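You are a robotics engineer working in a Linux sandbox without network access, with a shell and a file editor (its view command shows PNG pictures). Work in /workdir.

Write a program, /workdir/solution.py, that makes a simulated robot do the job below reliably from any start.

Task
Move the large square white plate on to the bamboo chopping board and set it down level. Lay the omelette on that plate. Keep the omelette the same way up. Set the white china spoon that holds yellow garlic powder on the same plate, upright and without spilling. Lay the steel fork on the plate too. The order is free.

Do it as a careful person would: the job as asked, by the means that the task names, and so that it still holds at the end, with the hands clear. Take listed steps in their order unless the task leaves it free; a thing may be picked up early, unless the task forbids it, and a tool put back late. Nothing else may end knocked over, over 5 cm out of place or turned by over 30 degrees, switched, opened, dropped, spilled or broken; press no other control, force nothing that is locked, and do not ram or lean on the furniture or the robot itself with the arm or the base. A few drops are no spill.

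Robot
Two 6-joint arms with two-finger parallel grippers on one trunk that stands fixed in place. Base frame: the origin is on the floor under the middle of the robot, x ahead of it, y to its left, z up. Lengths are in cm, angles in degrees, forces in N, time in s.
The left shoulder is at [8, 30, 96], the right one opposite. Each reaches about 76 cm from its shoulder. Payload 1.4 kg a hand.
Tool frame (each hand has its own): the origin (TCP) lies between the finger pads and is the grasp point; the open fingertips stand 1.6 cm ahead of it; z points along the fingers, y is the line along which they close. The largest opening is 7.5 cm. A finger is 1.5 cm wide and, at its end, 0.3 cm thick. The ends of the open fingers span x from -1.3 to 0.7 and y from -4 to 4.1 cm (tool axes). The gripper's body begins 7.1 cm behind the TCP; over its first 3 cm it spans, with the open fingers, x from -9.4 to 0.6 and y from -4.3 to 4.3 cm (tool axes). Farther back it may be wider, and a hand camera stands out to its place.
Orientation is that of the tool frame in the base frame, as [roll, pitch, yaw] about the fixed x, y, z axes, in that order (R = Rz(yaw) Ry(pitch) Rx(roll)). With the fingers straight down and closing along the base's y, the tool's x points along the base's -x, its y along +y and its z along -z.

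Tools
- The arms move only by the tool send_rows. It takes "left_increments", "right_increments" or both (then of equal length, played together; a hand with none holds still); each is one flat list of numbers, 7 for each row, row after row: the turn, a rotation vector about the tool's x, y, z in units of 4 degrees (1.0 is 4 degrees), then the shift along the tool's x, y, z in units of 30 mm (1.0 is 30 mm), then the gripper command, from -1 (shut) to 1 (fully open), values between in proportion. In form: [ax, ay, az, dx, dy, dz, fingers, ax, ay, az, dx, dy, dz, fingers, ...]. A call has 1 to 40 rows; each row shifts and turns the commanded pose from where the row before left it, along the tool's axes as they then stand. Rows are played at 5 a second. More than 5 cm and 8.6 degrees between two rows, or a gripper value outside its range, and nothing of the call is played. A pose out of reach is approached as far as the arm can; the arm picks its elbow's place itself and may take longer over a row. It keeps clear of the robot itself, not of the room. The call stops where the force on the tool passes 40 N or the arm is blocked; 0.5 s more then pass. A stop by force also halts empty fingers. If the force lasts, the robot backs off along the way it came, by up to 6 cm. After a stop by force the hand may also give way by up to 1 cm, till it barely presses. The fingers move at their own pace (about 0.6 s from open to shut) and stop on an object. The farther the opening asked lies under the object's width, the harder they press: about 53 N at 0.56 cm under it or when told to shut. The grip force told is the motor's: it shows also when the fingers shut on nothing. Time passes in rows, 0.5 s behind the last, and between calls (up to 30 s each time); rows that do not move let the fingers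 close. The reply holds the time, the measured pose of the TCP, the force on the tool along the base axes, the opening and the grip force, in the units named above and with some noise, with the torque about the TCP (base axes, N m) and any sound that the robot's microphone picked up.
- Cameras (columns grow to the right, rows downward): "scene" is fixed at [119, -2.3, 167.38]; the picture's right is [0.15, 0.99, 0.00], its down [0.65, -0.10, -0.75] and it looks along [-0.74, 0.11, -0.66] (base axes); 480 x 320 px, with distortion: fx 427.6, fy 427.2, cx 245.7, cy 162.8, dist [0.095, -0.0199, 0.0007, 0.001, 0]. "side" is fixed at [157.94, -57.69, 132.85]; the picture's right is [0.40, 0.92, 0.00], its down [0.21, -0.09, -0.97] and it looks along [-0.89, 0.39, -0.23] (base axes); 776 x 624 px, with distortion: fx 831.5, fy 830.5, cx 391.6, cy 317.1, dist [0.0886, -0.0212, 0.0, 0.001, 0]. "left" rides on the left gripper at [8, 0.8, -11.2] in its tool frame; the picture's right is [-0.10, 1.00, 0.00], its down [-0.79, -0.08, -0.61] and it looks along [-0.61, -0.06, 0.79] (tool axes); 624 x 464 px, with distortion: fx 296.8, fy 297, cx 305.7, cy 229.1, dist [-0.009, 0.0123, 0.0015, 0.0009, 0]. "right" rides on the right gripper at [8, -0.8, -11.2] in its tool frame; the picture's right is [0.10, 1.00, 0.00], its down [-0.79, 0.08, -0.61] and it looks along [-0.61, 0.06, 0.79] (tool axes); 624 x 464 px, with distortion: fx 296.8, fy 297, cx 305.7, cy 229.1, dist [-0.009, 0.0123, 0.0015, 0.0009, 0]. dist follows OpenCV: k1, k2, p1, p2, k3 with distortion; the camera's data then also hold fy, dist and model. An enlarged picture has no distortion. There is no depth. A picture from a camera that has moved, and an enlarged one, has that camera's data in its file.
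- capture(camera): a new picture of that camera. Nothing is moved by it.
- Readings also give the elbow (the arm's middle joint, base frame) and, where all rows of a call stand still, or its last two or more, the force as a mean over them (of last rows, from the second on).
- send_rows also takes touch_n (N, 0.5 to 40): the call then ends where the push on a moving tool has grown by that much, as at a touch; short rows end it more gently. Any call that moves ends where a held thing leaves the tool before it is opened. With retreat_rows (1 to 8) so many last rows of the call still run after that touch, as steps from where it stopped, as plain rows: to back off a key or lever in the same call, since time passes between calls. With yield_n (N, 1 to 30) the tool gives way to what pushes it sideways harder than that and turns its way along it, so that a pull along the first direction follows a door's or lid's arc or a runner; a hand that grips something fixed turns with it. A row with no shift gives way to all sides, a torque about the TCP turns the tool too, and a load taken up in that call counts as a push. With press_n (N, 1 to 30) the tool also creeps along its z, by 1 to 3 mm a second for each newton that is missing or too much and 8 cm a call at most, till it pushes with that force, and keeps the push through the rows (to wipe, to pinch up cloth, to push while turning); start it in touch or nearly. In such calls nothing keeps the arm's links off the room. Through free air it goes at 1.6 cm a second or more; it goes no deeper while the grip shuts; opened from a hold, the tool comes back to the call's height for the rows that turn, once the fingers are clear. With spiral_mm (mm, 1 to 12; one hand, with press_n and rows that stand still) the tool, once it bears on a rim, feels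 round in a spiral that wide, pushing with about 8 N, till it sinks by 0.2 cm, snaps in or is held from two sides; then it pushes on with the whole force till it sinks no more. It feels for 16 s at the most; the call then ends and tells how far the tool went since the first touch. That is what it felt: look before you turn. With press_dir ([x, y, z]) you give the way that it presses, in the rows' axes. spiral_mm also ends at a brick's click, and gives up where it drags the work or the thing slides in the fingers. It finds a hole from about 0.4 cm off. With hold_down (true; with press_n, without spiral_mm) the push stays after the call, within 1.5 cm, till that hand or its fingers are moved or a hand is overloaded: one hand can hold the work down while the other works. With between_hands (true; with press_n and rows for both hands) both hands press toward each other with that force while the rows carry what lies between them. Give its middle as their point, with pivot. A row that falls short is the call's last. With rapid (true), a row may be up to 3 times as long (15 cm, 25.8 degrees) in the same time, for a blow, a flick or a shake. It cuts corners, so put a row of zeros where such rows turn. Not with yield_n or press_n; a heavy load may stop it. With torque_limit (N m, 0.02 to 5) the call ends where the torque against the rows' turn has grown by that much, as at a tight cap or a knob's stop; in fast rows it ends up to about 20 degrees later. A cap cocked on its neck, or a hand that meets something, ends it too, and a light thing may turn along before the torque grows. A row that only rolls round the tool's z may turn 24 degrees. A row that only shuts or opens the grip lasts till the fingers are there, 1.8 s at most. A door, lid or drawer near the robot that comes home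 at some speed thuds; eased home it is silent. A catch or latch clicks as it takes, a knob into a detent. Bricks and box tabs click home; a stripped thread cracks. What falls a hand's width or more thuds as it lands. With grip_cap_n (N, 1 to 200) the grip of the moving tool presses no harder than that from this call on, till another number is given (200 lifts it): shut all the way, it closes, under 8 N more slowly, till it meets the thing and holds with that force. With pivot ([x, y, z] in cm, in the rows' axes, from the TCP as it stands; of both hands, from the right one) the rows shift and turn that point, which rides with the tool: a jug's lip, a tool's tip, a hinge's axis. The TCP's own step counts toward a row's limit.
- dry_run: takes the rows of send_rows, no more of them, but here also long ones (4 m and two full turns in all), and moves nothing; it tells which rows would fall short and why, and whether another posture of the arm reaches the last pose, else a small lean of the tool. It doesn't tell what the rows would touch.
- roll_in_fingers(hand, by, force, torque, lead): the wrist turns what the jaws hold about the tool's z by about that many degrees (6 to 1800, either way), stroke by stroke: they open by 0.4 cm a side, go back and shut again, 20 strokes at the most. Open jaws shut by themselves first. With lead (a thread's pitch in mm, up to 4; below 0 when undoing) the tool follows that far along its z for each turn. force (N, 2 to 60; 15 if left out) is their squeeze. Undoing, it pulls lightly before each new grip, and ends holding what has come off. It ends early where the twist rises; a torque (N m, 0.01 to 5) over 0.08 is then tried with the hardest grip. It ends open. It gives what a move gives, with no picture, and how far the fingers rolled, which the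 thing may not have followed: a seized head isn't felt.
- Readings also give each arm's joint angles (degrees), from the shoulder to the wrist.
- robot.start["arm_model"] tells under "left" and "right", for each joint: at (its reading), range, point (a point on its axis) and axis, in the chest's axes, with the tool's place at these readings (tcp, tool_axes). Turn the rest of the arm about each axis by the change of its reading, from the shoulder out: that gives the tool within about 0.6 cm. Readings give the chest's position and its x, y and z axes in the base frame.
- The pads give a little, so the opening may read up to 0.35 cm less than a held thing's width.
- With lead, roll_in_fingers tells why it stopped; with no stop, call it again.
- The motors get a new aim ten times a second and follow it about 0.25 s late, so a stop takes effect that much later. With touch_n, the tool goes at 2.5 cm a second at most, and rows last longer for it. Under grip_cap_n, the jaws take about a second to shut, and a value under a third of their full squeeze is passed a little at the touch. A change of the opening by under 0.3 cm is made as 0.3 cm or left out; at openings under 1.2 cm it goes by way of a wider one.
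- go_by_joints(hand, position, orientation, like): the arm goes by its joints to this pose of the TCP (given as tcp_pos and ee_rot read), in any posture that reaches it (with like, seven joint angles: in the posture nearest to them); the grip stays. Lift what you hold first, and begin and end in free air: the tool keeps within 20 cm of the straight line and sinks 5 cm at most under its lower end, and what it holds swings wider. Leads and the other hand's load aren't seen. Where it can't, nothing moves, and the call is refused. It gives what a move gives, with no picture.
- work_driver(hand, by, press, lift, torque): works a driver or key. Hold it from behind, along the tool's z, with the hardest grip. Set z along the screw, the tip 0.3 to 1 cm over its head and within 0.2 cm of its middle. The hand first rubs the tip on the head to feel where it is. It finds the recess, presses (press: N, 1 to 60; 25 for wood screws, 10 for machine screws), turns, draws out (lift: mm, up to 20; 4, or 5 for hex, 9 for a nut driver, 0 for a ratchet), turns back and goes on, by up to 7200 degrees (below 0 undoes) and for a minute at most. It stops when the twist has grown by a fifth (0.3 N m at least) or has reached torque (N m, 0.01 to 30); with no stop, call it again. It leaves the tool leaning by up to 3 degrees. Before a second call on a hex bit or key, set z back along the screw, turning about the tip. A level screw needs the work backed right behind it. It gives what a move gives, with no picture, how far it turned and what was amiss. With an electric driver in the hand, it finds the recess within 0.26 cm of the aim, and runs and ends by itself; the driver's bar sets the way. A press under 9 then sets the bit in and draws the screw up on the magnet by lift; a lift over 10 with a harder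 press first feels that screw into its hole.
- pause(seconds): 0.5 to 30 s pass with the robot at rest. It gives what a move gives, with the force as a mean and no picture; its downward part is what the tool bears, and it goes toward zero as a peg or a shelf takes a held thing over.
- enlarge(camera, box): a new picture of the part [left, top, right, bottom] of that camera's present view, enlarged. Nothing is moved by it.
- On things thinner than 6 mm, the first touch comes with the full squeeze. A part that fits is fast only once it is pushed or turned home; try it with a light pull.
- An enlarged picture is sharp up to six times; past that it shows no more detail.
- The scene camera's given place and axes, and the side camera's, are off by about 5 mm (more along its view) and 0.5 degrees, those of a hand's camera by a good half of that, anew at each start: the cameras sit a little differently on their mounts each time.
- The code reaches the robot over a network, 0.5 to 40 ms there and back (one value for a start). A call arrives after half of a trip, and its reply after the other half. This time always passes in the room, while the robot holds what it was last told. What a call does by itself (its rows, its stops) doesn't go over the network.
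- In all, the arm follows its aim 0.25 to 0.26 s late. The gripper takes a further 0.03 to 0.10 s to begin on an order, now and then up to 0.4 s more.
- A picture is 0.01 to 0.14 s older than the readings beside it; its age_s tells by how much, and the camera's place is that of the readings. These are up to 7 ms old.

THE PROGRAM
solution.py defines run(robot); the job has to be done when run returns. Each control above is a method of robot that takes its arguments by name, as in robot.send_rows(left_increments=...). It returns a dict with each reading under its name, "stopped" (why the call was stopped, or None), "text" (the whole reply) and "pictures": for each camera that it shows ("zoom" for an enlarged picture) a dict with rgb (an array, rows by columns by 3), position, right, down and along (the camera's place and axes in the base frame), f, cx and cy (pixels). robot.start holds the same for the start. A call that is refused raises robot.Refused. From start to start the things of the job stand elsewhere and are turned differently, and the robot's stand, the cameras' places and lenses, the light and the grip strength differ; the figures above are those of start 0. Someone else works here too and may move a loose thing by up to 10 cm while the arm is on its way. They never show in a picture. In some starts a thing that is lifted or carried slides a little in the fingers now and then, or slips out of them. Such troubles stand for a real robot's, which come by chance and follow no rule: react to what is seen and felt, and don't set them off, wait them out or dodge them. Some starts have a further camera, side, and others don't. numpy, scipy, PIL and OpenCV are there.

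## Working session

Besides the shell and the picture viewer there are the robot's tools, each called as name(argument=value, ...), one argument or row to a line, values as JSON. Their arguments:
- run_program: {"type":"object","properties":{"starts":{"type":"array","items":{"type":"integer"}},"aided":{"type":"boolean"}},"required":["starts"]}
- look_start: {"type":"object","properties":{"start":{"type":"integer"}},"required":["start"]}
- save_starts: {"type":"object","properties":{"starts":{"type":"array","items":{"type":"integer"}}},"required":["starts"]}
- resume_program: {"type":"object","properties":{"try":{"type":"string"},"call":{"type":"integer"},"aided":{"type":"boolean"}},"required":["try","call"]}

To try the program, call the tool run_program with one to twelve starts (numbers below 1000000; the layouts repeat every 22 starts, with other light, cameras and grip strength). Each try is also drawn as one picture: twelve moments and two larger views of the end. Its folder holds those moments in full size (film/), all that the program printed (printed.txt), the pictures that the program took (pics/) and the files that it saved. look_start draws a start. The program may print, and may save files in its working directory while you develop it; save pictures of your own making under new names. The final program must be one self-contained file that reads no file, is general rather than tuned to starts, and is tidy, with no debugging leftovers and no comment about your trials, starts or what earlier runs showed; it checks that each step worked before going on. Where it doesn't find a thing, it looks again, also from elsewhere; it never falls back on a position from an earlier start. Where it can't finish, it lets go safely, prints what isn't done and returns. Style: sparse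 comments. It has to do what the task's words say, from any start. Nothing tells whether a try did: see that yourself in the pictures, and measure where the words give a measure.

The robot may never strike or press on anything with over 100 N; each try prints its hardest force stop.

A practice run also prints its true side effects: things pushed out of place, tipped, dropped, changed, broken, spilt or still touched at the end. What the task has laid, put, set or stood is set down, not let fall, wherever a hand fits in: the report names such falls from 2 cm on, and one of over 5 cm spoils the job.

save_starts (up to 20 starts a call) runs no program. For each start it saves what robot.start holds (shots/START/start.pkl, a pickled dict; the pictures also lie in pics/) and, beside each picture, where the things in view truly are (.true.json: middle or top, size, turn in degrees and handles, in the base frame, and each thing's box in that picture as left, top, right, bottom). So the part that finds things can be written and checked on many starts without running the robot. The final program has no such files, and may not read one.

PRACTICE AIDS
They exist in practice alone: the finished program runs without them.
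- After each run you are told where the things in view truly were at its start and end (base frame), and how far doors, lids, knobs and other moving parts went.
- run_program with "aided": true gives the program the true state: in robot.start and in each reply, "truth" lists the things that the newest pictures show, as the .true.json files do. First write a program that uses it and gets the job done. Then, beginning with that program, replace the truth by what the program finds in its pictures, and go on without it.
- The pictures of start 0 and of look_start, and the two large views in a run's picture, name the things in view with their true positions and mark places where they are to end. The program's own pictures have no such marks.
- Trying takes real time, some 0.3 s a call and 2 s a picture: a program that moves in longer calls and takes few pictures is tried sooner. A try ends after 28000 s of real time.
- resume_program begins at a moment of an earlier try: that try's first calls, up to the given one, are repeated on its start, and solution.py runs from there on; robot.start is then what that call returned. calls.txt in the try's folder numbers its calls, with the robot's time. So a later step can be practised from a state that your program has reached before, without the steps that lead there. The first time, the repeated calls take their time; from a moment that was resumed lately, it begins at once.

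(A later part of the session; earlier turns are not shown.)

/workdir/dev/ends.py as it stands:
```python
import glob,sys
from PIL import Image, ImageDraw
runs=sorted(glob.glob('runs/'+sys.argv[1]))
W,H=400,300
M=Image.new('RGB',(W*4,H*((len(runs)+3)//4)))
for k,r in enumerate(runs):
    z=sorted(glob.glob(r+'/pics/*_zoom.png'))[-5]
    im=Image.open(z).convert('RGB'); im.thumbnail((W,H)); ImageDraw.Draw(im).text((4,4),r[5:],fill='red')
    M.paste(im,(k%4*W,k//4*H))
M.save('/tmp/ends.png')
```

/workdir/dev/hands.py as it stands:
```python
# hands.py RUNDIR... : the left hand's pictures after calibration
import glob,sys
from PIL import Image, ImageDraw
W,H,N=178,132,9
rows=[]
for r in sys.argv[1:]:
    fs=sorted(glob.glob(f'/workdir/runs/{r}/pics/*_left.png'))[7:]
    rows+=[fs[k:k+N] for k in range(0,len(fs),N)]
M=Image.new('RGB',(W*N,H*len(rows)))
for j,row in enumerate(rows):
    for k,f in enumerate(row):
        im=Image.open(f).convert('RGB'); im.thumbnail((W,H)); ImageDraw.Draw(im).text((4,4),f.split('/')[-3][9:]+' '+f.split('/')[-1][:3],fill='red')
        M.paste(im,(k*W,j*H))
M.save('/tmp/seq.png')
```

```bash
cd /workdir && python3 dev/ends.py '074_*' && for d in runs/074_*; do echo "$d: $(cat $d/printed.txt | head -3 | tr '\n' '|')"; done
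```

```text
runs/074_start561: 
runs/074_start562: 
runs/074_start563: 
runs/074_start564: 
runs/074_start565: 
runs/074_start566: 
runs/074_start567: 
runs/074_start568: 
runs/074_start569: 
runs/074_start570: 
runs/074_start571: 
```

View /tmp/ends.png

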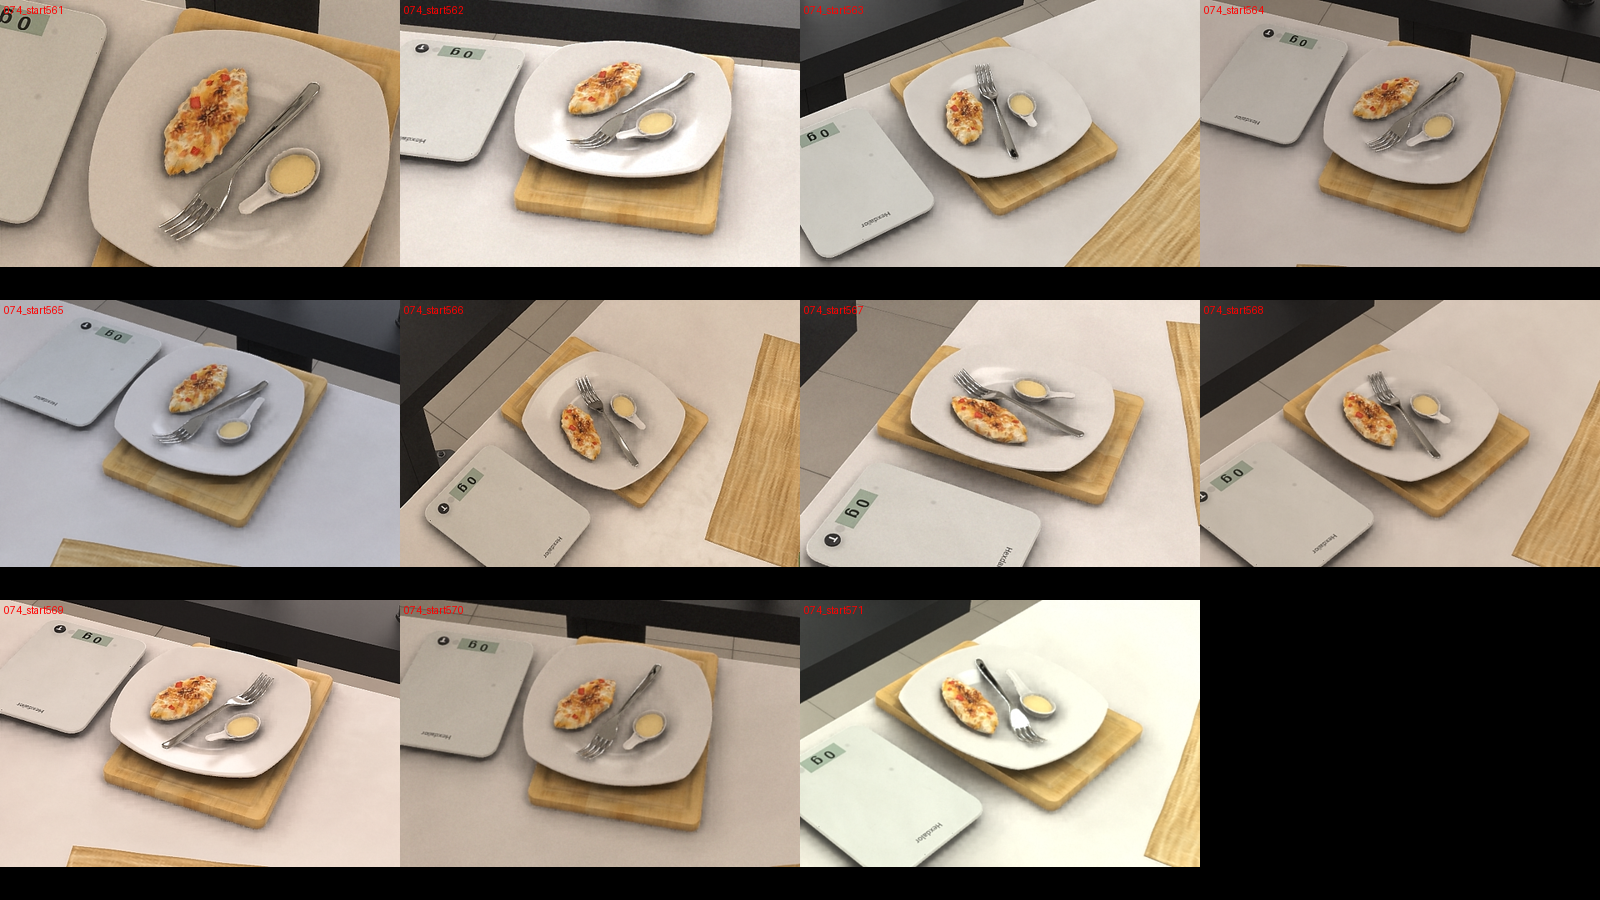

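```bash
cd /workdir && python3 dev/hands.py 074_start562 074_start569; awk '{print $4}' runs/074_start562/calls.txt | uniq -c | awk '{printf "%s:%s ", $2, $1}'; echo; awk '{print $4}' runs/074_start569/calls.txt | uniq -c | awk '{printf "%s:%s ", $2, $1}'
```

```text
dry_run:1 send_rows:1 dry_run:1 send_rows:1 enlarge:2 send_rows:1 dry_run:1 send_rows:1 capture:1 dry_run:1 send_rows:1 capture:1 dry_run:1 send_rows:1 capture:1 dry_run:1 send_rows:1 capture:1 dry_run:1 send_rows:1 capture:1 dry_run:1 send_rows:1 capture:1 enlarge:1 dry_run:1 send_rows:1 enlarge:8 dry_run:1 send_rows:1 dry_run:1 send_rows:1 enlarge:1 send_rows:3 enlarge:1 send_rows:4 enlarge:1 send_rows:5 dry_run:1 send_rows:1 enlarge:5 send_rows:1 dry_run:1 send_rows:1 capture:1 enlarge:1 send_rows:2 capture:1 enlarge:1 send_rows:4 capture:1 enlarge:1 send_rows:6 capture:1 enlarge:1 send_rows:7 dry_run:1 send_rows:1 enlarge:5 send_rows:1 dry_run:1 send_rows:1 capture:1 enlarge:1 send_rows:2 capture:1 enlarge:1 send_rows:3 capture:1 enlarge:1 send_rows:7 dry_run:1 send_rows:1 enlarge:8 send_rows:1 dry_run:1 send_rows:1 capture:1 enlarge:1 send_rows:2 capture:1 enlarge:1 send_rows:3 capture:1 enlarge:1 send_rows:6 dry_run:1 send_rows:1 enlarge:8 send_rows:1 dry_run:1 send_rows:1 capture:1 enlarge:1 send_rows:2 capture:1 enlarge:1 send_rows:3 capture:1 enlarge:1 send_rows:6 dry_run:1 send_rows:1 enlarge:8 send_rows:1 dry_run:1 send_rows:1 capture:1 enlarge:1 send_rows:2 capture:1 enlarge:1 send_rows:3 capture:1 enlarge:1 send_rows:2 capture:1 enlarge:1 send_rows:6 dry_run:1 send_rows:1 enlarge:5 send_rows:1 dry_run:1 send_rows:1 capture:1 enlarge:1 send_rows:2 capture:1 enlarge:1 send_rows:3 capture:1 enlarge:1 send_rows:2 capture:1 enlarge:1 send_rows:6 dry_run:1 send_rows:1 enlarge:5 
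dry_run:1 send_rows:1 dry_run:1 send_rows:1 enlarge:2 send_rows:1 dry_run:1 send_rows:1 capture:1 dry_run:1 send_rows:1 capture:1 dry_run:1 send_rows:1 capture:1 dry_run:1 send_rows:2 capture:1 dry_run:1 send_rows:1 capture:1 dry_run:1 send_rows:1 capture:1 enlarge:1 dry_run:1 send_rows:1 enlarge:8 dry_run:1 send_rows:1 dry_run:1 send_rows:1 enlarge:1 send_rows:3 enlarge:1 send_rows:6 enlarge:1 send_rows:5 dry_run:1 send_rows:1 enlarge:5 send_rows:1 dry_run:1 send_rows:1 capture:1 enlarge:1 send_rows:2 capture:1 enlarge:1 send_rows:3 capture:1 enlarge:1 send_rows:3 capture:1 enlarge:1 send_rows:6 dry_run:1 send_rows:1 enlarge:5 send_rows:1 dry_run:1 send_rows:1 capture:1 enlarge:1 send_rows:2 capture:1 enlarge:1 send_rows:3 capture:1 enlarge:1 send_rows:5 dry_run:1 send_rows:1 enlarge:8 send_rows:1 dry_run:1 send_rows:1 capture:1 enlarge:1 send_rows:2 capture:1 enlarge:1 send_rows:3 capture:1 enlarge:1 send_rows:2 capture:1 enlarge:1 send_rows:6 dry_run:1 send_rows:1 enlarge:5 send_rows:1 dry_run:1 send_rows:1 capture:1 enlarge:1 send_rows:2 capture:1 enlarge:1 send_rows:3 capture:1 enlarge:1 send_rows:2 capture:1 enlarge:1 send_rows:6 dry_run:1 send_rows:1 enlarge:5 
```

View /tmp/seq.png

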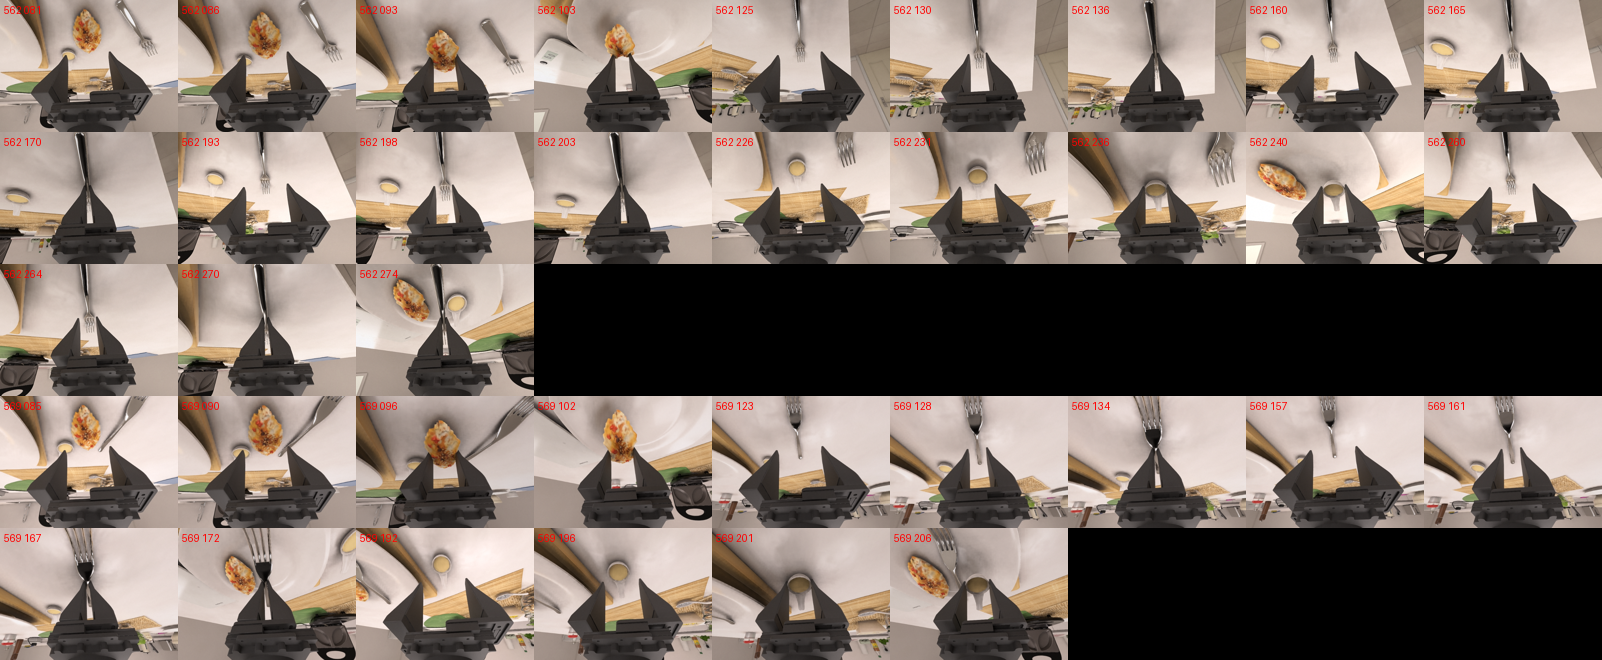

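save_starts(
  starts=[562,569,559],
)

```text
shots/562: start.pkl, pics/000_scene.true.json, pics/000_right.true.json, pics/000_left.true.json, pics/000_side.true.json
shots/569: start.pkl, pics/000_scene.true.json, pics/000_right.true.json, pics/000_left.true.json, pics/000_side.true.json
shots/559: start.pkl, pics/000_scene.true.json, pics/000_right.true.json, pics/000_left.true.json, pics/000_side.true.json
```

```bash
cd /workdir && sed -n 1,80p dev/replay.py; cat runs/074_start562/calls.txt | sed -n 105,135p; ls runs/074_start562 runs/074_start562/film | head -40
```

```text
# replay.py RUN START : feeds a try's pictures to the traced program
import sys,glob,json,pickle,numpy as np
from PIL import Image
run_dir,start=sys.argv[1:3]
src=''.join(open(f).read() for f in sorted(glob.glob(sys.argv[3]+'/[a-z]_*.py' if len(sys.argv)>3 else '/workdir/src/[a-z]_*.py')))
exec(src+open('/workdir/dev/tp.py').read()+open('/workdir/dev/trace.py').read())
def pic(f):
    d=json.load(open(f[:-4]+'.json')); d['rgb']=np.array(Image.open(f).convert('RGB')); return d
class End(Exception): pass
class Fake:
    class Refused(Exception): pass
    def __init__(s):
        s.start=pickle.load(open(f'/workdir/shots/{start}/start.pkl','rb'))
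        s.start['pictures']={c:pic(f'/workdir/runs/{run_dir}/pics/000_{c}.png') for c in('scene','left','right')}
        s.files=[f for f in sorted(glob.glob(f'/workdir/runs/{run_dir}/pics/*.png')) if '/000_' not in f]
        s.state={k:v for k,v in s.start.items() if k not in('pictures','truth')}
    def next(s,kind):
        if not s.files: raise End
        f=s.files.pop(0)
        if not f.endswith(kind+'.png'): raise End('out of step at '+f+' wanted '+kind)
        print('   pic',f.split('/')[-1]); return pic(f)
    def capture(s,camera): return dict(s.state,pictures={camera:s.next(camera)})
    def enlarge(s,camera,box): return dict(s.state,pictures={'zoom':s.next('zoom')})
    def dry_run(s,**k): return dict(text='every row is in reach')
    def send_rows(s,**k):
        for h,a in DEV['job'].arms.items():
            if h+'_increments' in k:
                rows=np.array(k[h+'_increments']).reshape(-1,7); P=a.aim
                for r in rows: P=P@Pose(r[3:6]*3,turn(r[:3]*4))
                q=joints(h,P); P=forward(h,q-a.droop(q))
                s.state[h+'_tcp_pos']=P.p; s.state[h+'_ee_rot']=Rotation.from_matrix(P.R).as_euler('xyz',degrees=True)
                w=DEV['job'].at_work; width={'plate':0.4,'omelette':4.5,'fork':0.8,'spoon':4.1}[w[1]] if w else 0
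                s.state[h+'_opening']=max(a.gap,width); s.state[h+'_grasp_force']=6*(a.gap<width)
        return dict(s.state,stopped=None,text='')
DEV['robot']=R=Logged(Fake())
try: _run(R)
except End as e: print('END',e)
pickle.dump({k:DEV[k] for k in ('views','finds')},open('/tmp/views.pkl','wb'))
105 205.2 s send_rows
106 206.8 s send_rows
107 206.8 s capture
108 206.9 s enlarge
109 213.7 s send_rows
110 215.1 s send_rows
111 217.8 s send_rows
112 217.8 s capture
113 217.9 s enlarge
114 223.9 s send_rows
115 224.9 s send_rows
116 228.6 s send_rows
117 230.1 s send_rows
118 231.7 s send_rows
119 233.4 s send_rows
120 234.9 s send_rows
121 234.9 s dry_run
122 238.1 s send_rows
123 238.1 s enlarge
124 238.7 s enlarge
125 238.7 s enlarge
126 239.3 s enlarge
127 240.3 s enlarge
128 240.3 s enlarge
129 240.4 s enlarge
130 258.7 s enlarge
131 265.6 s send_rows
132 268.7 s dry_run
133 271.8 s send_rows
134 271.9 s capture
135 271.9 s enlarge
runs/074_start562:
calls.txt
film
film.png
pics
printed.txt
solution.py

runs/074_start562/film:
00_0s.png
01_16s.png
02_56s.png
03_79s.png
04_107s.png
05_142s.png
06_183s.png
07_218s.png
08_301s.png
09_366s.png
10_457s.png
11_520s.png
```

```bash
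cd /workdir && ls src && wc -l src/*.py && cat src/f_job.py
```

```text
a_geom.py
b_shapes.py
c_vision.py
d_arm.py
e_room.py
f_job.py
  154 src/a_geom.py
  164 src/b_shapes.py
  286 src/c_vision.py
  218 src/d_arm.py
  268 src/e_room.py
  472 src/f_job.py
 1562 total


# ---------------------------------------------------------------- the job

STEPS = {"plate": "the plate is not on the board", "omelette": "the omelette is not on the plate",
         "fork": "the fork is not on the plate", "spoon": "the garlic spoon is not on the plate"}
TRIES = 18
PARKED = {"left": Pose(np.array([21.0, 35, 105]), tool_axes(18, 20)),
          "right": Pose(np.array([19.0, -44, 105]), tool_axes(-38, 20))}


class Lost(Trouble):
    """A thing is not where it was taken to be."""


class Job:
    def __init__(self, robot):
        self.robot = robot
        self.arms = {hand: Arm(robot, hand) for hand in MOUNT}
        self.left = self.arms["left"]
        self.scene = View(robot.start["pictures"]["scene"])
        self.room = Room()
        self.at_work = self.hold = None
        self.plate_lifted = False
        self.dropped, self.misses, self.searches, self.slides = set(), Counter(), 0, 0

    # ------------------------------------------------------------ getting about

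    def travel(self, arm, goal, pace=4.0):
        """By the joints, in an arc that clears everything."""
        start, end = arm.q, arm.motors(goal)
        points = hand_points(arm.gap)
        for lift in range(0, 41, 5):
            def way(t):
                return start + t * (end - start) - [0, lift * np.sin(np.pi * t), 0, 0, 0, 0]

            poses = [arm.pose_at(way(t)) for t in np.linspace(0, 1, 21)]
            swept = np.array([pose.carry(points) for pose in poses])
            over = np.minimum(self.room.headroom(swept, 1.5), swept[..., 2].min(1) - COUNTER - 3)
            steps = np.array([apart(a, b) for a, b in zip(poses, poses[1:])]).max(0) * 20
            path = [way(t) for t in eased(int(1.4 * max(steps[0], steps[1] / 1.8) / pace) + 2)]
            if over.min() >= min(over[0], over[-1], 2.5) - 0.3 and arm.can_follow(path):
                return arm.follow(path)
        raise Trouble(f"the {arm.hand} arm has no free way")

    def park(self, arm):
        goal = PARKED[arm.hand]
        if arm.pose.p[2] < COUNTER:
            arm.glide(Pose(np.r_[arm.pose.p[:2] - [3, 0], COUNTER + 10], arm.pose.R), 2.5)
        if apart(arm.pose, goal)[0] > 2:
            self.travel(arm, goal)
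        if np.greater(apart(arm.aim, arm.reading), (0.8, 2.0)).any():  # a stop has left the aim out of step
            arm.aim_here()

    # ------------------------------------------------------------ looking

    def zoom(self, low, high):
        """An enlarged scene picture of that part of the counter."""
        corners = self.scene.project(box_points(*zip(low, high), (COUNTER, COUNTER + 5)))
        size = np.array(self.scene.free.shape[::-1])
        box = np.r_[corners.min(0).clip(0, size - 40), corners.max(0).clip(40, size)]
        view = photo(self.robot, "scene", box)
        view.pose, view.plate = self.scene.pose, self.room.get("plate")
        for arm in self.arms.values():
            view.hide(arm.bodies())
        return view

    def hand_view(self):
        view = self.left.look()
        view.plate = self.room.get("plate")
        return view

    def around(self, name, reach):
        return self.room[name].p[:2] - reach, self.room[name].p[:2] + reach

    def zoom_on(self, name, spare=4.0):
        return self.zoom(*self.around(name, SHAPES[name].size + spare))

    def overview(self, x, y):
        """What the left hand sees of that spot from high up."""
        arm = self.left
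        heading = np.degrees(np.arctan2(*((x, y) - MOUNT["left"][:2])[::-1]))
        back, lean = combinations(range(2, 36, 2), range(0, 41, 5))
        poses = Pose([x, y, COUNTER + 15] - back[:, None] * rot("z", heading)[:, 0], tool_axes(heading, lean))
        seen = (poses @ arm.mount).inverse().carry(np.array([[x, y, COUNTER + 2]]))[:, 0]
        merit = enough(arm.room(poses), 4, 10) - 5 * np.abs(seen[:, 1] / seen[:, 2] + 0.33) - 0.02 * lean
        if arm.gap < FULL_OPENING:
            arm.grip(FULL_OPENING)
        self.travel(arm, poses.pick(merit.argmax()))
        return self.hand_view()

    def locate(self, name, views, area, least=0.02):
        """Finds the thing anew, and tells how far it has moved and turned."""
        shape = EMPTY_PLATE if name == "plate" and not self.plate_lifted else SHAPES[name]
        before = self.room.get(name)
        pose, evidence = find(shape, views, self.room.grounds(name), *area, before)
        if evidence < least:
            raise Lost(f"the {name} is not to be seen")
        before = before or pose
        self.room[name] = pose.turned_like(before, shape.period)
        return np.hypot(*(pose.p - before.p)[:2]), abs(wrap(pose.yaw - before.yaw, shape.period))

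    def plate_has_moved(self, views, within):
        """If it is seen elsewhere, notes where it and its load are now."""
        before = self.room["plate"]
        pose, evidence = find(PLATE, views, self.room.grounds("plate"), *self.around("plate", 11), before)
        pose = pose.turned_like(before, PLATE.period)
        if evidence < 0.1 or np.less(apart(before, pose), (within, 7 * within)).all():
            return False
        self.room = self.room.with_plate_at(pose)
        return True

    def board_view(self, spare):
        view = self.zoom_on("board", spare)
        view.hide(self.room.bodies("plate"))
        return view

    def board_is_there(self):
        return refine(BOARD, [self.board_view(2)], level(COUNTER), self.room["board"], 0)[1] > -0.01

    def survey(self):
        """Finds the board and, if it shows, the plate, and sets the scene camera right by the board."""
        for arm in self.arms.values():
            self.park(arm)
        self.room.clear()
        whole = self.zoom(*AREA)
        self.locate("board", [whole], AREA)
        with contextlib.suppress(Lost):
            self.locate("plate", [whole], AREA)
        view, board = self.board_view(0), self.room["board"]

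        def poses(x):
            return Pose(view.given.p + x[:3], turn(x[3:6]) @ view.given.R), flat_pose(x[6], x[7], COUNTER, x[8])

        fit = Fit([0] * 6 + [*board.p[:2], board.yaw], [0.5] * 3 + [0.4] * 3 + [0.6, 0.6, 2])
        if fit.add_outline(view, poses):
            self.scene.pose, self.room["board"] = poses(fit.x)

    def calibrate(self, arm):
        arm.errors, views = Fit(ERROR_MEAN, ERROR_SPREAD), []
        arm.grip(FULL_OPENING)
        for goal in itertools.islice(board_views(self.room, arm), 14):
            try:
                self.travel(arm, goal)
            except Trouble:
                continue
            view = arm.look()
            view.hide(self.room.bodies("plate"), 8 if views else 25)
            if arm.learn_board(view, self.room["board"]):
                views.append(view)
            if len(views) == 6:
                break
        if len(views) < 4 or not self.board_is_there():
            raise Lost(f"the {arm.hand} hand's camera does not find the board")
        arm.learn_fingertips(views)
        arm.calibrated = True

    def seek(self, names):
        """Searches the whole counter; for what is not plain to see, also with the hand from changing places."""
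        (x0, y0), (x1, y1) = AREA
        wide, close = [self.zoom((x0, y - 21), (x1, y + 21)) for y in np.linspace(y0 + 19, y1 - 19, 3)], []
        while True:
            for view in wide + close if "plate" not in names else ():
                view.hide(self.room.bodies("scale"))
            for name in sorted(set(names) - set(self.room)):
                least = 0.03 if close else SHAPES[name].plain
                with contextlib.suppress(Lost):
                    self.locate(name, wide + close, AREA, least / 2)
                    area, view = self.around(name, 5), self.zoom_on(name)
                    del self.room[name]
                    self.locate(name, [view] + close, area, least)
            if close or set(names) <= set(self.room):
                return
            self.searches += 1
            x, y = self.room["board"].p[:2] + [(3, 6), (-6, 0), (-2, -5)][self.searches % 3]
            close = [self.overview(x, y + aside) for aside in ((-25, -10, 20) if "plate" in names else (0, 15, 32))]
            self.park(self.left)

    def refresh(self, names):
        for name in sorted(set(names) & set(self.room)):
            try:
                self.locate(name, [self.zoom_on(name)], self.around(name, 5), SHAPES[name].plain)
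            except Lost:
                del self.room[name]
        if not set(names) <= set(self.room):
            self.seek(names)

    def look_round(self):
        """Finds everything afresh, with the arms out of the way."""
        for arm in self.arms.values():
            self.park(arm)
        self.refresh(["plate"])
        if "plate" not in self.room:
            raise Lost("the plate is not to be found")
        if not self.plate_lifted and not self.room.is_laid("plate"):
            self.room["scale"] = flat_pose(*self.room["plate"].p[:2], COUNTER, 0)
        if not self.board_is_there():
            self.locate("board", [self.board_view(11)], self.around("board", 12))
        self.refresh(GRIPS)

    # ------------------------------------------------------------ taking hold and letting go

    def is_holding(self):
        arm, name = self.at_work
        if name == "plate":
            return arm.gap == 0 and 0.12 < arm.opening < 1.2
        grip = GRIPS[name]
        if not grip.shut:
            return arm.gap == 0 and -0.75 < arm.opening - grip.width < 1.3
        while arm.squeeze < 1.2 and grip.shut - 1.1 < arm.gap <= grip.shut:
            arm.grip(arm.gap - 0.4, rest=3)
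        return arm.squeeze > 0.4

    def check_hold(self):
        if not self.is_holding():
            raise Lost(f"the {self.at_work[1]} is not in the fingers")

    def let_go(self):
        """Ends a step that went wrong: sets down what is still held, and gets the hand clear."""
        arm, name = self.at_work
        hold, self.hold = self.hold, None
        self.misses[name] += 1
        if hold:
            arm.grip(arm.gap, rest=5)
            if self.is_holding():
                sink = self.room.without(name).headroom((arm.pose @ hold.inverse()).carry(SHAPES[name].feet))
                arm.glide(backed(arm.pose, 0, -sink), 0.4, exactly=False, free=False)
            elif name in ("omelette", "fork"):
                self.dropped.add(name)
        self.release()

    def release(self):
        arm, name = self.at_work
        self.hold = None
        if arm.load is not NO_LOAD:
            goal = arm.pose
            arm.load, arm.bias = NO_LOAD, np.zeros(6)
            arm.trace([goal], exactly=False, free=False)
        start = arm.pose
        if name == "plate":
            arm.grip(max(arm.gap, RIM_OPENING), rest=3)
            arm.glide(backed(arm.pose, 4.5), 0.8, exactly=False, free=False)
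            clear = backed(start, 4.5, 6)
        else:
            arm.grip(max(arm.gap, arm.opening + RELEASE * (arm.squeeze > 2), GRIPS[name].width + RELEASE), rest=4)
            arm.glide(backed(arm.pose, 0, 2.6), 0.7, exactly=False, free=False)
            clear = hover(start)
        self.at_work = None
        arm.glide(clear, exactly=False)

    # ------------------------------------------------------------ the plate

    def plate_plan(self):
        for arm in self.arms.values():
            for plan in plate_plans(self.room, arm)[:6]:
                take, put = self.room["plate"] @ plan.hold, plan.place @ plan.hold
                stops = [backed(take, 4.5, 6), backed(take, 4.5), take, put, backed(put, 4.5), backed(put, 4.5, 6)]
                ends = [arm.q] + [arm.motors(pose) for pose in stops]
                if arm.can_follow(np.vstack([np.linspace(a, b, 6) for a, b in zip(ends, ends[1:])])):
                    return plan
        return None

    def check_plate(self):
        if self.plate_has_moved([self.zoom_on("plate")], 0.8):
            raise Lost("the plate has been moved")

    def take_plate(self, arm, hold):
        take = self.room["plate"] @ hold
        arm.grip(RIM_GAPE)
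        self.travel(arm, backed(take, 4.5, 6))
        self.check_plate()
        arm.glide(backed(take, 4.5, -RIM_RISE))
        arm.settle(backed(take, 4.5, -RIM_RISE))
        self.at_work = arm, "plate"
        arm.glide(backed(take, 0, RIM_RISE), 0.8)
        arm.gap = RIM_OPENING
        arm.glide(take, 0.3, free=False)
        self.check_plate()
        arm.grip(0, 200, rest=4)
        self.check_hold()
        self.hold = self.room["plate"].inverse() @ arm.pose

    def carry_plate(self, arm, place):
        start, end = arm.pose @ self.hold.inverse(), place.shifted(PLATE_LIFT * UP)
        arm.trace([between(start, end, t) @ self.hold for t in eased(int(apart(start, end)[0]) + 3)])
        arm.settle(end @ self.hold, 0.4)
        self.check_hold()
        self.room = self.room.with_plate_at(end)

    def move_plate(self, plan):
        arm, place = plan.arm, plan.place
        if not arm.calibrated:
            return self.calibrate(arm)
        self.take_plate(arm, plan.hold)
        self.plate_lifted = True
        origin, lifted = self.room["plate"], backed(arm.pose, 0, PLATE_LIFT)
        arm.load = PLATE_WEIGHT, self.hold.inverse().p
        arm.glide(lifted, 0.4)
        arm.settle(lifted)
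        self.carry_plate(arm, place)
        if not self.board_is_there():
            place = origin
            self.carry_plate(arm, place)
        arm.glide(place @ self.hold, 0.4, free=False)
        self.room = self.room.with_plate_at(place)
        self.release()

    def slide_plate(self, plan):
        arm, touch, goal = plan.arm, self.room["plate"] @ plan.hold, plan.place @ plan.hold
        arm.grip(plan.opening)
        self.travel(arm, hover(touch))
        self.check_plate()
        self.slides += 1
        self.at_work = arm, "plate"
        arm.lower(touch)
        arm.load = -SLIDING_PRESS, FINGERTIPS
        arm.trace([touch] * 3, free=False)
        arm.glide(goal, 0.4, free=False)
        arm.settle(goal, 0.8, tries=2)
        self.room = self.room.with_plate_at(plan.place)
        self.release()

    def see_to_plate(self):
        """Slides it if it is on the board already, or else lifts it; tells whether either could be tried."""
        if self.slides < 4 and (plan := sliding_plan(self.room, self.left)):
            self.slide_plate(plan)
        elif plan := self.plate_plan():
            self.move_plate(plan)
        return plan is not None

    # ------------------------------------------------------------ the things

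    def close_in(self, name):
        """Brings the hand over the thing, until a fresh look agrees with the plan."""
        arm = self.left
        if arm.gap < FULL_OPENING:
            arm.grip(FULL_OPENING)
        for _ in range(5):
            plan = laying_plan(self.room, arm, name)
            if plan is None:
                raise Trouble(f"there is no safe way to take the {name}")
            self.travel(arm, hover(self.room[name] @ plan.hold))
            views = [self.hand_view(), self.zoom(*self.around(name, 20))]
            moves = [self.locate(name, views, self.around(name, 12))]
            for other in sorted(set(GRIPS) & set(self.room) - {name}):
                if apart(self.room[other], self.room[name])[0] < 18 and not self.room.is_laid(other):
                    with contextlib.suppress(Lost):
                        moves.append((self.locate(other, views, self.around(other, 11), 0.2)[0] / 2, 0))
            if (np.array(moves) < (1.2, 10)).all():
                return plan
        raise Lost(f"the {name} does not stay in place")

    def look_at_hold(self, views):
        """Notes how the thing now sits in the fingers."""
        arm, name = self.at_work
        self.check_hold()
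        thing = arm.pose @ self.hold.inverse()
        seen, evidence = find(SHAPES[name], views, [level(thing.p[2])], thing.p[:2] - 3, thing.p[:2] + 3, thing)
        swing = wrap(seen.yaw - thing.yaw, SHAPES[name].period)
        if evidence > 0.12 and abs(swing) < 50 and not GRIPS[name].droop:
            self.hold = Pose(seen.p, rot("z", swing) @ thing.R).inverse() @ arm.pose

    def aim(self, name, hold):
        """The hand's pose on the thing; it keeps its present turn if the joints allow no other."""
        arm, thing = self.left, self.room[name]
        if arm.room(thing @ hold) < 2.5:
            thing = Pose(thing.p, arm.pose.R @ hold.R.T)
        return thing @ hold

    def pick_up(self, name):
        arm, grip = self.left, GRIPS[name]
        plan = self.close_in(name)
        arm.grip(plan.opening)
        arm.glide(backed(self.aim(name, plan.hold), 0, 2.8))
        self.at_work = arm, name
        views = [self.hand_view(), self.zoom_on(name)]
        if np.greater(self.locate(name, views, self.around(name, 12)), (1.5, 12)).any():
            raise Lost(f"the {name} has been moved")
        close, evidence = refine(SHAPES[name], views[:1], plane(self.room[name]), self.room[name])
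        if evidence > 0.15:
            self.room[name] = close
        self.dropped.discard(name)
        arm.lower(backed(self.aim(name, plan.hold), 0, -grip.deeper * min(self.misses[name], 2)))
        arm.grip(grip.shut, grip.force, rest=7)
        self.check_hold()
        self.hold = self.room[name].inverse() @ arm.pose
        self.look_at_hold([self.hand_view(), self.zoom_on(name)])
        del self.room[name]
        return plan.place

    def carry(self, place):
        """Takes what is held to over that place, no higher than need be."""
        arm, name = self.at_work
        shape, thing = SHAPES[name], arm.pose @ self.hold.inverse()
        feet = shape.feet - GRIPS[name].droop * (0.3 + 0.7 * np.abs(shape.feet[:, :1]) / shape.size) * UP
        tipped = shape.feet - (SINKING + TIPPING * np.abs(shape.feet[:, :1] - self.hold.carry(PINCH)[0])) * UP
        way = self.room.way_across(np.vstack([feet, self.hold.carry(hand_points(arm.opening))]), tipped,
                                   flat_pose(*thing.p, thing.yaw), place)
        arm.glide(way.pick(0) @ self.hold, 0.7)
        if (arm.pose @ self.hold.inverse()).p[2] < way.p[0, 2] - 0.4:
            arm.settle(way.pick(0) @ self.hold, tries=1)
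        self.check_hold()
        arm.trace([way.pick(k) @ self.hold for k in range(1, len(way.p))])

    def lay(self, name):
        arm, place = self.left, self.pick_up(name)

        def best(otherwise):
            merit, place = best_place(self.room, arm, name, self.hold)
            return place if np.isfinite(merit) else otherwise

        for _ in range(2):
            place = best(place)
            self.carry(place)
            views = [self.hand_view(), self.zoom_on("plate", 8)]
            if not self.plate_has_moved(views, 1.5):
                break
        else:
            raise Lost("the plate does not stay in place")
        self.look_at_hold(views)
        height = (arm.pose @ self.hold.inverse()).p[2] - place.p[2]
        arm.glide(backed(place @ self.hold, 0, height), 0.7)
        arm.lower(place @ self.hold)
        self.room[name] = place
        self.release()

    # ------------------------------------------------------------ all in turn

    def undone(self):
        return [name for name in STEPS if not self.room.is_laid(name)]

    def next_thing(self):
        """The first that is easy to take, or else the easiest; also what has fallen on to the plate."""
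        merits, undone = {}, self.undone()
        for name in (set(undone) | self.dropped) & set(self.room) & set(GRIPS):
            plan = laying_plan(self.room, self.left, name)
            if plan and (name in undone or plan.merit > -3 and self.misses[name] < 3):
                merits[name] = -(self.misses[name] // 3), min(plan.merit + 3, 0)
        if undone and not merits:
            raise Lost(f"the {undone[0]} is not to be found, or cannot be taken")
        return max((name for name in GRIPS if name in merits), key=merits.get, default=None)

    def step(self):
        """Looks, does the next thing that is needed, and tells whether nothing was."""
        if self.at_work:
            self.let_go()
        if not self.left.calibrated:
            self.survey()
            self.calibrate(self.left)
        self.look_round()
        if "plate" in self.undone() and self.see_to_plate():
            return False
        name = self.next_thing()
        if name:
            self.lay(name)
        return name is None


def run(robot):
    job, trouble = Job(robot), "out of tries"
    for _ in range(TRIES):
        try:
            if job.step():
                return
        except (Trouble, robot.Refused) as error:
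            trouble = error
    with contextlib.suppress(Trouble, robot.Refused):
        if job.at_work:
            job.let_go()
        for arm in job.arms.values():
            job.park(arm)
    print("Not done:", "; ".join(STEPS[name] for name in job.undone()), f"({trouble})")
```

```bash
cd /workdir && ls runs/074_start562/pics | grep png | sed -n 30,110p | tr '\n' ' '; cat src/e_room.py
```

```text
081_left.png 082_zoom.png 086_left.png 087_zoom.png 093_left.png 094_zoom.png 103_left.png 104_zoom.png 115_zoom.png 116_zoom.png 117_zoom.png 118_zoom.png 120_zoom.png 125_left.png 126_zoom.png 130_left.png 131_zoom.png 136_left.png 137_zoom.png 148_zoom.png 149_zoom.png 150_zoom.png 151_zoom.png 152_zoom.png 153_zoom.png 154_zoom.png 155_zoom.png 160_left.png 161_zoom.png 165_left.png 166_zoom.png 170_left.png 171_zoom.png 181_zoom.png 182_zoom.png 183_zoom.png 184_zoom.png 185_zoom.png 186_zoom.png 187_zoom.png 188_zoom.png 193_left.png 194_zoom.png 198_left.png 199_zoom.png 203_left.png 204_zoom.png 214_zoom.png 215_zoom.png 216_zoom.png 217_zoom.png 218_zoom.png 219_zoom.png 220_zoom.png 221_zoom.png 226_left.png 227_zoom.png 231_left.png 232_zoom.png 236_left.png 237_zoom.png 240_left.png 241_zoom.png 251_zoom.png 252_zoom.png 253_zoom.png 254_zoom.png 255_zoom.png 260_left.png 261_zoom.png 264_left.png 265_zoom.png 270_left.png 271_zoom.png 274_left.png 275_zoom.png 285_zoom.png 286_zoom.png 287_zoom.png 288_zoom.png 289_zoom.png 

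# ---------------------------------------------------------------- what stands where

AREA = np.array([30.0, -50.0]), np.array([72.0, 65.0])
SUPPORTS = "scale", "board", "plate"


class Room(dict):
    """The things' poses by name."""

    def only(self, *names):
        return Room({name: pose for name, pose in self.items() if name in names})

    def without(self, *names):
        return self.only(*(set(self) - set(names)))

    def reliefs(self, x, y):
        """For each thing, the distance from its outline and the height of its top."""
        for name, pose in self.items():
            u, v, _ = np.moveaxis(flat_pose(*pose.p, pose.yaw).local(np.stack([x, y, 0 * x], -1)), -1, 0)
            yield SHAPES[name].distance(u, v), plane(pose)(x, y) + SHAPES[name].top(u, v)

    def height(self, x, y, margin=0.0):
        tops = [top * (distance < margin) for distance, top in self.reliefs(x, y)]
        return np.max([level(COUNTER)(x, y)] + tops, 0)

    def grounds(self, name):
        """The heights that the thing may be standing on: it can also lie under the plate's rim."""
        if name not in GRIPS:
            return (level(COUNTER + SCALE_HEIGHT * (name == "plate")),)
        over, under, (x0, y0, _) = self.only("board", "plate").height, self.only("board").height, self["plate"].p
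        return over, lambda x, y: np.where(np.hypot(x - x0, y - y0) < PLATE_FOOT + 1, over(x, y), under(x, y))

    def headroom(self, points, margin=0.0):
        """How far each set of points can sink."""
        return gaps(points, lambda x, y: self.height(x, y, margin)).min(-1)

    def clearance(self, points):
        """How near each set of points comes to a thing."""
        x, y, z = np.moveaxis(points, -1, 0)
        return np.min([level(9.0)(x, y)] + [np.maximum(d, z - top) for d, top in self.reliefs(x, y)], 0).min(-1)

    def bodies(self, *names):
        for name, pose in self.only(*names).items():
            feet = SHAPES[name].feet
            yield pose.carry(np.vstack([feet, np.c_[feet[:, :2] * 1.05, SHAPES[name].top(*feet[:, :2].T) + 0.2]]))

    def is_laid(self, name):
        """Whether the plate stands flat on the board, or a thing lies well on the plate."""
        if name not in self or "plate" not in self:
            return False
        if name == "plate":
            return board_distance(*self["board"].local(self["plate"].p)[:2]) < -PLATE_FOOT - 0.5
        feet = SHAPES[name].feet
        feet = self[name].carry(feet[feet[:, 2] < 0.3])
        return (np.hypot(*self["plate"].local(self[name].p)[:2]) < GRIPS[name].leeway
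                and plate_distance(*self["plate"].local(feet).T[:2]).max() < 0)

    def with_plate_at(self, place):
        """The room once the plate has been moved, with all that lies on it."""
        move = place @ self["plate"].inverse()
        return Room(self, plate=place, **{name: move @ self[name] for name in GRIPS if self.is_laid(name)})

    def way_across(self, points, tipped, start, end):
        """Level poses that keep the points well over everything; as far as the plate, no tipped one can snag."""
        swing = wrap(end.yaw - start.yaw)
        length = max(np.linalg.norm(end.p - start.p), abs(swing) / 4, 1.0)
        t = np.r_[0, eased(int(1.25 * length) + 2)]
        x, y, _ = (start.p + t[:, None] * (end.p - start.p)).T
        track = flat_pose(x, y, 0, start.yaw + t * swing)
        outside = plate_distance(*self["plate"].local(track.p).T[:2]) > 0
        x, y, z = np.moveaxis(track.carry(tipped), -1, 0)
        tops = self.height(x, y, 1.5)
        need = np.maximum(CARRY_GAP - self.headroom(track.carry(points), 2.5),
                          outside * np.where(tops > COUNTER, tops + TIP_GAP - z, 0).max(1))
        return track.shifted((need - 0.8 * length * np.abs(t[:, None] - t)).max(1)[:, None] * UP)


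# ---------------------------------------------------------------- choosing holds and places

# Where along it and how askew a thing may be taken, its height and width there, how much deeper to go after a miss,
# the fingers' opening before and on it, their force, how far its ends droop, its place on the plate, and how far
# from the middle it may end.
Grip = namedtuple("Grip", "stations skews height width deeper opening shut force droop slot leeway")
GRIPS = {"omelette": Grip((-1.2, 0, 1.2), range(-20, 21, 10), 1.2, 5.7, 0.4, 7.5, 3.9, 6, 2.6, (0, -4.5), 7.5),
         "fork": Grip((-6.5, -4.5, -3, -1.5, -0.5, 1, 2.5), (-10, 0, 10), 0.95, 0.8, 0.15, 3.0, 0, 30, 0, (0, 0.5), 9),
         "spoon": Grip((0,), range(-40, 41, 10), 1.3, 4.1, 0.1, 6.0, 0, 15, 0, (0.5, 4.5), 6.5)}
PINCH = np.array([-0.05, 0.0, 0.7])
TIP_GAP, CARRY_GAP, RELEASE = 0.2, 1.2, 0.9
SINKING, TIPPING = 0.6, 0.4  # a thing that slides in the fingers: how far it sinks, and how much more per cm from them
RIM_OPENING, RIM_PINCH, RIM_DEPTH = 1.7, np.array([-0.9, 0.0, 0.0]), 1.4
RIM_GAPE, RIM_RISE = 3.0, 0.3  # while sliding on; the rise keeps the lower finger off the scale
PLATE_WEIGHT, PLATE_LIFT = 5.5, 1.9
FINGERTIPS, SLIDING_PRESS = np.array([0.0, 0.0, 1.6]), 11.0

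# The hold is the tool's pose in the thing's frame, the place the thing's pose at the end.
Plan = namedtuple("Plan", "merit arm opening hold place")


def hover(pose):
    return backed(pose, 3.0, 3.0)


def hand_points(opening):
    return np.vstack(hand_parts(opening))


def enough(value, least, plenty):
    """Nought when there is plenty, -1 at the least that will do, and hopeless below it."""
    return np.where(value < least, -np.inf, -(np.maximum(plenty - value, 0) / (plenty - least)) ** 2)


def ease_of_reach(arm, *stacks):
    return enough(np.min([arm.room(poses) for poses in stacks], 0), 2.5, 14)


def board_views(room, arm):
    """Hand poses that show the board well, each as unlike the others as can be."""
    board = room["board"]
    x, y, z, heading, lean, roll = np.hstack([
        combinations(np.arange(24, 53, 4), board.p[1] + np.arange(-30, 31, 6), (101, 104, 108),
                     np.arange(-100, 101, 20), *manner)
        for manner in (((0, 15, 30), (0,)), ((60, 75), (-90, 90)))])
    poses = Pose(np.c_[x, y, z], tool_axes(heading, lean) @ rot("z", roll))
    poses = poses.pick(arm.room(poses) > 12)
    hand = poses.carry(np.vstack([PALM[::3], CAMERA[::3]]))
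    poses = poses.pick((hand[..., 2].min(1) > COUNTER + 10) & (hand[..., 0].min(1) > 17))
    eyes = poses @ arm.mount
    edge = BOARD_OUTLINE[0][::4]
    marks = board.carry(np.c_[edge, np.full(len(edge), 0.5)])
    seen = eyes.inverse().carry(marks)
    u, v = np.moveaxis(seen[..., :2] / np.maximum(seen[..., 2:], 0.1), -1, 0)
    rays = eyes.p[:, None] - marks
    worth = ((np.abs(u) < 0.92) & (v > -0.66) & (v < 0.2) & ((v < -0.1) | (np.abs(np.abs(u) - 0.45) > 0.2))
             & clear_of_plate(room.get("plate"), marks, eyes.p[:, None], 1.5)
             & (rays[..., 2] > 0.25 * np.linalg.norm(rays, axis=2))).mean(1)
    good = worth > 0.75 * worth.max()
    poses, worth = poses.pick(good), worth[good]
    q = arm.rough_motors(poses) * [1.5, 1, 1, 1, 1, 0.5]
    chosen = [worth.argmax()]
    while True:
        yield poses.pick(chosen[-1])
        chosen.append((np.linalg.norm(q[:, None] - q[chosen], axis=2).min(1) * worth).argmax())


def rim_holds():
    side, aside, slant, flip = combinations((0, 90, 180, 270), (-12, 0, 12), range(-45, 46, 15), (-1, 1))
    out = rot("z", side + aside)[..., 0]
    radii = np.arange(10, 15, 0.02)
    edge = radii[np.abs(plate_distance(*(out[:, :2].T[..., None] * radii))).argmin(1)]
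    x, y, _ = (out * (edge - RIM_DEPTH)[:, None]).T

    def middle(x, y):
        return (plate_top(x, y) + plate_bottom(x, y)) / 2

    normal = np.c_[middle(x - 0.5, y) - middle(x + 0.5, y), middle(x, y - 0.5) - middle(x, y + 0.5), 0 * x + 1]
    normal /= np.linalg.norm(normal, axis=1, keepdims=True)
    across = np.cross(out, normal)
    across /= np.linalg.norm(across, axis=1, keepdims=True)
    R = np.stack([across, normal, np.cross(across, normal)], -1)
    R = np.where((R[..., 2] * out).sum(1)[:, None, None] > 0, R @ rot("y", 180), R)
    R = R @ rot("y", slant) @ rot("z", 90 - 90 * flip)
    return Pose(np.c_[x, y, middle(x, y)] - R @ RIM_PINCH, R), -0.5 * (slant / 45) ** 2 - 0.1 * np.abs(aside) / 12


def plate_plans(room, arm):
    """Ways to pinch the plate's rim and set it on the board, the best first."""
    def merit(tools, room):
        parts = [backed(tools, back).carry(part) for back in (0, 2, 4.5) for part in hand_parts(RIM_OPENING)]
        fingers = np.min([room.without("plate").headroom(p, 0.5) for k, p in enumerate(parts) if k % 5 < 2], 0)
        body = np.min([room.headroom(p, 1.0) for k, p in enumerate(parts) if k % 5 >= 2], 0)
        return (enough(fingers, 0.1, 0.7) + enough(body, 0.5, 1.5)
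                + ease_of_reach(arm, tools, backed(tools, 4.5), backed(tools, 0, 3), backed(tools, 4.5, 6)))

    plate, board = room["plate"], room["board"]
    away = (plate.p - board.p) * [1, 1, 0]
    middle = board.p + 1.2 * away / np.linalg.norm(away) + BOARD_HEIGHT * UP
    holds, taking = rim_holds()
    taking = taking + merit(plate @ holds, room)
    holds, taking = holds.pick(np.isfinite(taking)), taking[np.isfinite(taking)]
    plans = []
    for swing in range(-45, 46, 15) if len(taking) else ():
        place = flat_pose(*middle, plate.yaw + swing)
        total = taking + merit(place @ holds, room.with_plate_at(place)) - 0.3 * abs(swing) / 45
        plans += [Plan(total[k], arm, RIM_OPENING, holds.pick(k), place) for k in np.flatnonzero(np.isfinite(total))]
    return sorted(plans, key=lambda plan: -plan.merit)


def sliding_plan(room, arm):
    """Where the shut fingers can catch the wall of the plate's well, to draw it to the board's middle."""
    plate, board = room["plate"], room["board"]
    if board_distance(*board.local(plate.p)[:2]) > 1.0:
        return None
    way = (board.p - plate.p) * [1, 1, 0]
    aside, radius, heading, lean = combinations(range(-50, 51, 10), (6, 7), range(-70, 31, 20), (15, 30, 45))
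    spots, R = plate.p + rot("z", aside) @ way * (radius / np.linalg.norm(way))[:, None], tool_axes(heading, lean)
    shut, opened = (np.vstack(finger_points(gap)) for gap in (0, RIM_OPENING))
    tools = Pose(spots - R @ FINGERTIPS, R)
    tools = tools.shifted(-room.only("plate").headroom(tools.carry(shut))[:, None] * UP)
    ends = tools.shifted(way)
    merit = (ease_of_reach(arm, tools, ends, hover(tools), hover(ends), backed(ends, 4.5, 6))
             + 2 * enough(room.without(*SUPPORTS).clearance(tools.carry(opened)), 0.4, 1.5)
             + enough(room.clearance(tools.carry(np.vstack([PALM, MOTOR, CAMERA]))), 1.0, 2.5)
             - (aside / 40) ** 2 - 0.3 * (radius - 6) - 0.3 * lean / 45)
    if np.isinf(merit.max()):
        return None
    return Plan(merit.max(), arm, 0, plate.inverse() @ tools.pick(merit.argmax()), plate.shifted(way))


def top_holds(room, arm, name, opening):
    """The best ways to take a thing from above, as plans without a place."""
    grip, shape, thing = GRIPS[name], SHAPES[name], room[name]
    station, skew, flip, lean, bank = combinations(grip.stations, grip.skews, (0, 180), range(0, 46, 5),
                                                   (-26, -16, -8, 0, 8, 16, 26))
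    R = tool_axes(skew + flip, lean, bank)
    tools = thing @ Pose(np.c_[station, 0 * skew, 0 * skew] - R @ PINCH, R)
    ground = room.only(*SUPPORTS) if thing.p[2] > COUNTER + 0.1 else Room()
    fingers = np.vstack(finger_points(opening))
    rise = np.maximum(TIP_GAP - ground.headroom(tools.carry(fingers), 0.2),
                      -0.6 - thing.local(tools.carry(fingers))[..., 2].min(1))
    tools = tools.shifted(rise[:, None] * UP)
    tips = np.max([thing.local(tools.carry(f))[..., 2].min(1) for f in finger_points(grip.width)], 0)
    merit = (ease_of_reach(arm, tools, hover(tools), backed(tools, 0, 3 + grip.droop))
             + 1.5 * enough(np.minimum(shape.top(station, 0 * station), grip.height) - tips, 0.15, 0.8)
             - 0.8 * (skew / max(grip.skews)) ** 2 - 0.3 * (lean / 45) ** 2 - 0.02 * np.abs(bank)
             - 4 * (station / shape.size) ** 2 - 0.6 * (grip.opening - opening))
    tools, merit = tools.pick(np.isfinite(merit)), merit[np.isfinite(merit)]
    merit = (merit + 3 * enough(room.without(name, *ground).clearance(tools.carry(fingers)), -0.25, 0.8)
             + 2 * enough(room.clearance(tools.carry(np.vstack([PALM, MOTOR, CAMERA]))), 0.5, 1.3))
    return [Plan(merit[k], arm, opening, thing.inverse() @ tools.pick(k), None)
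            for k in np.argsort(-merit)[:30] if np.isfinite(merit[k])]


def best_place(room, arm, name, hold):
    """Where on the plate the thing goes best, held like this: side by side, pointing away from the arm."""
    grip, shape, plate = GRIPS[name], SHAPES[name], room["plate"]
    bearing = np.degrees(np.arctan2(*(plate.p - MOUNT["left"])[1::-1]))
    across = np.arange(-grip.leeway + 1, grip.leeway - 0.9, 0.5)
    ahead, aside, swing = combinations((-1, 0, 1), across, range(-30, 31, 10))
    flip, forth = (180, -grip.slot[0]) if hold.R[0, 0] > 0 else (0, grip.slot[0])
    places = flat_pose(*plate.p, bearing) @ flat_pose(ahead + forth, aside, 0, swing + flip)
    dish, others = room.only("plate"), room.without(name, *SUPPORTS)
    places = places.shifted(-dish.headroom(places.carry(shape.feet))[:, None] * UP)
    fingers = hold.carry(np.vstack(finger_points(grip.width + RELEASE)))
    body = hold.carry(np.vstack([PALM, MOTOR, CAMERA]))
    drop = np.maximum(0.05 - dish.headroom(places.carry(fingers)), 0)
    places = places.shifted(drop[:, None] * UP)
    tools, feet = places @ hold, places.carry(shape.feet)
    overhang = plate_distance(*np.moveaxis(plate.local(feet), -1, 0)[:2]).max(1)
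    merit = (ease_of_reach(arm, tools, hover(tools), backed(tools, 0, 3.5 + grip.droop)) + enough(-drop, -1.0, 0)
             + 1.5 * enough(others.clearance(places.carry(fingers)), 0.0, 0.6)
             + 1.5 * enough(others.clearance(feet * [1, 1, 0]), 0.15, 1.0)
             + enough(room.without(name).clearance(places.carry(body)), 0.4, 1.2) + enough(-overhang, -1.5, 0.3)
             - 0.1 * np.abs(ahead) - 0.4 * np.abs(aside - grip.slot[1]) - 0.8 * (swing / 30) ** 2)
    return merit.max(), places.pick(merit.argmax())


def laying_plan(room, arm, name):
    grip, best = GRIPS[name], None
    plans = top_holds(room, arm, name, grip.opening) + top_holds(room, arm, name, grip.width + RELEASE)
    for plan in sorted(plans, key=lambda plan: -plan.merit):
        if best and plan.merit < best.merit:
            break
        more, place = best_place(room, arm, name, plan.hold)
        if np.isfinite(more) and (best is None or plan.merit + more > best.merit):
            best = plan._replace(merit=plan.merit + more, place=place)
    return best
```

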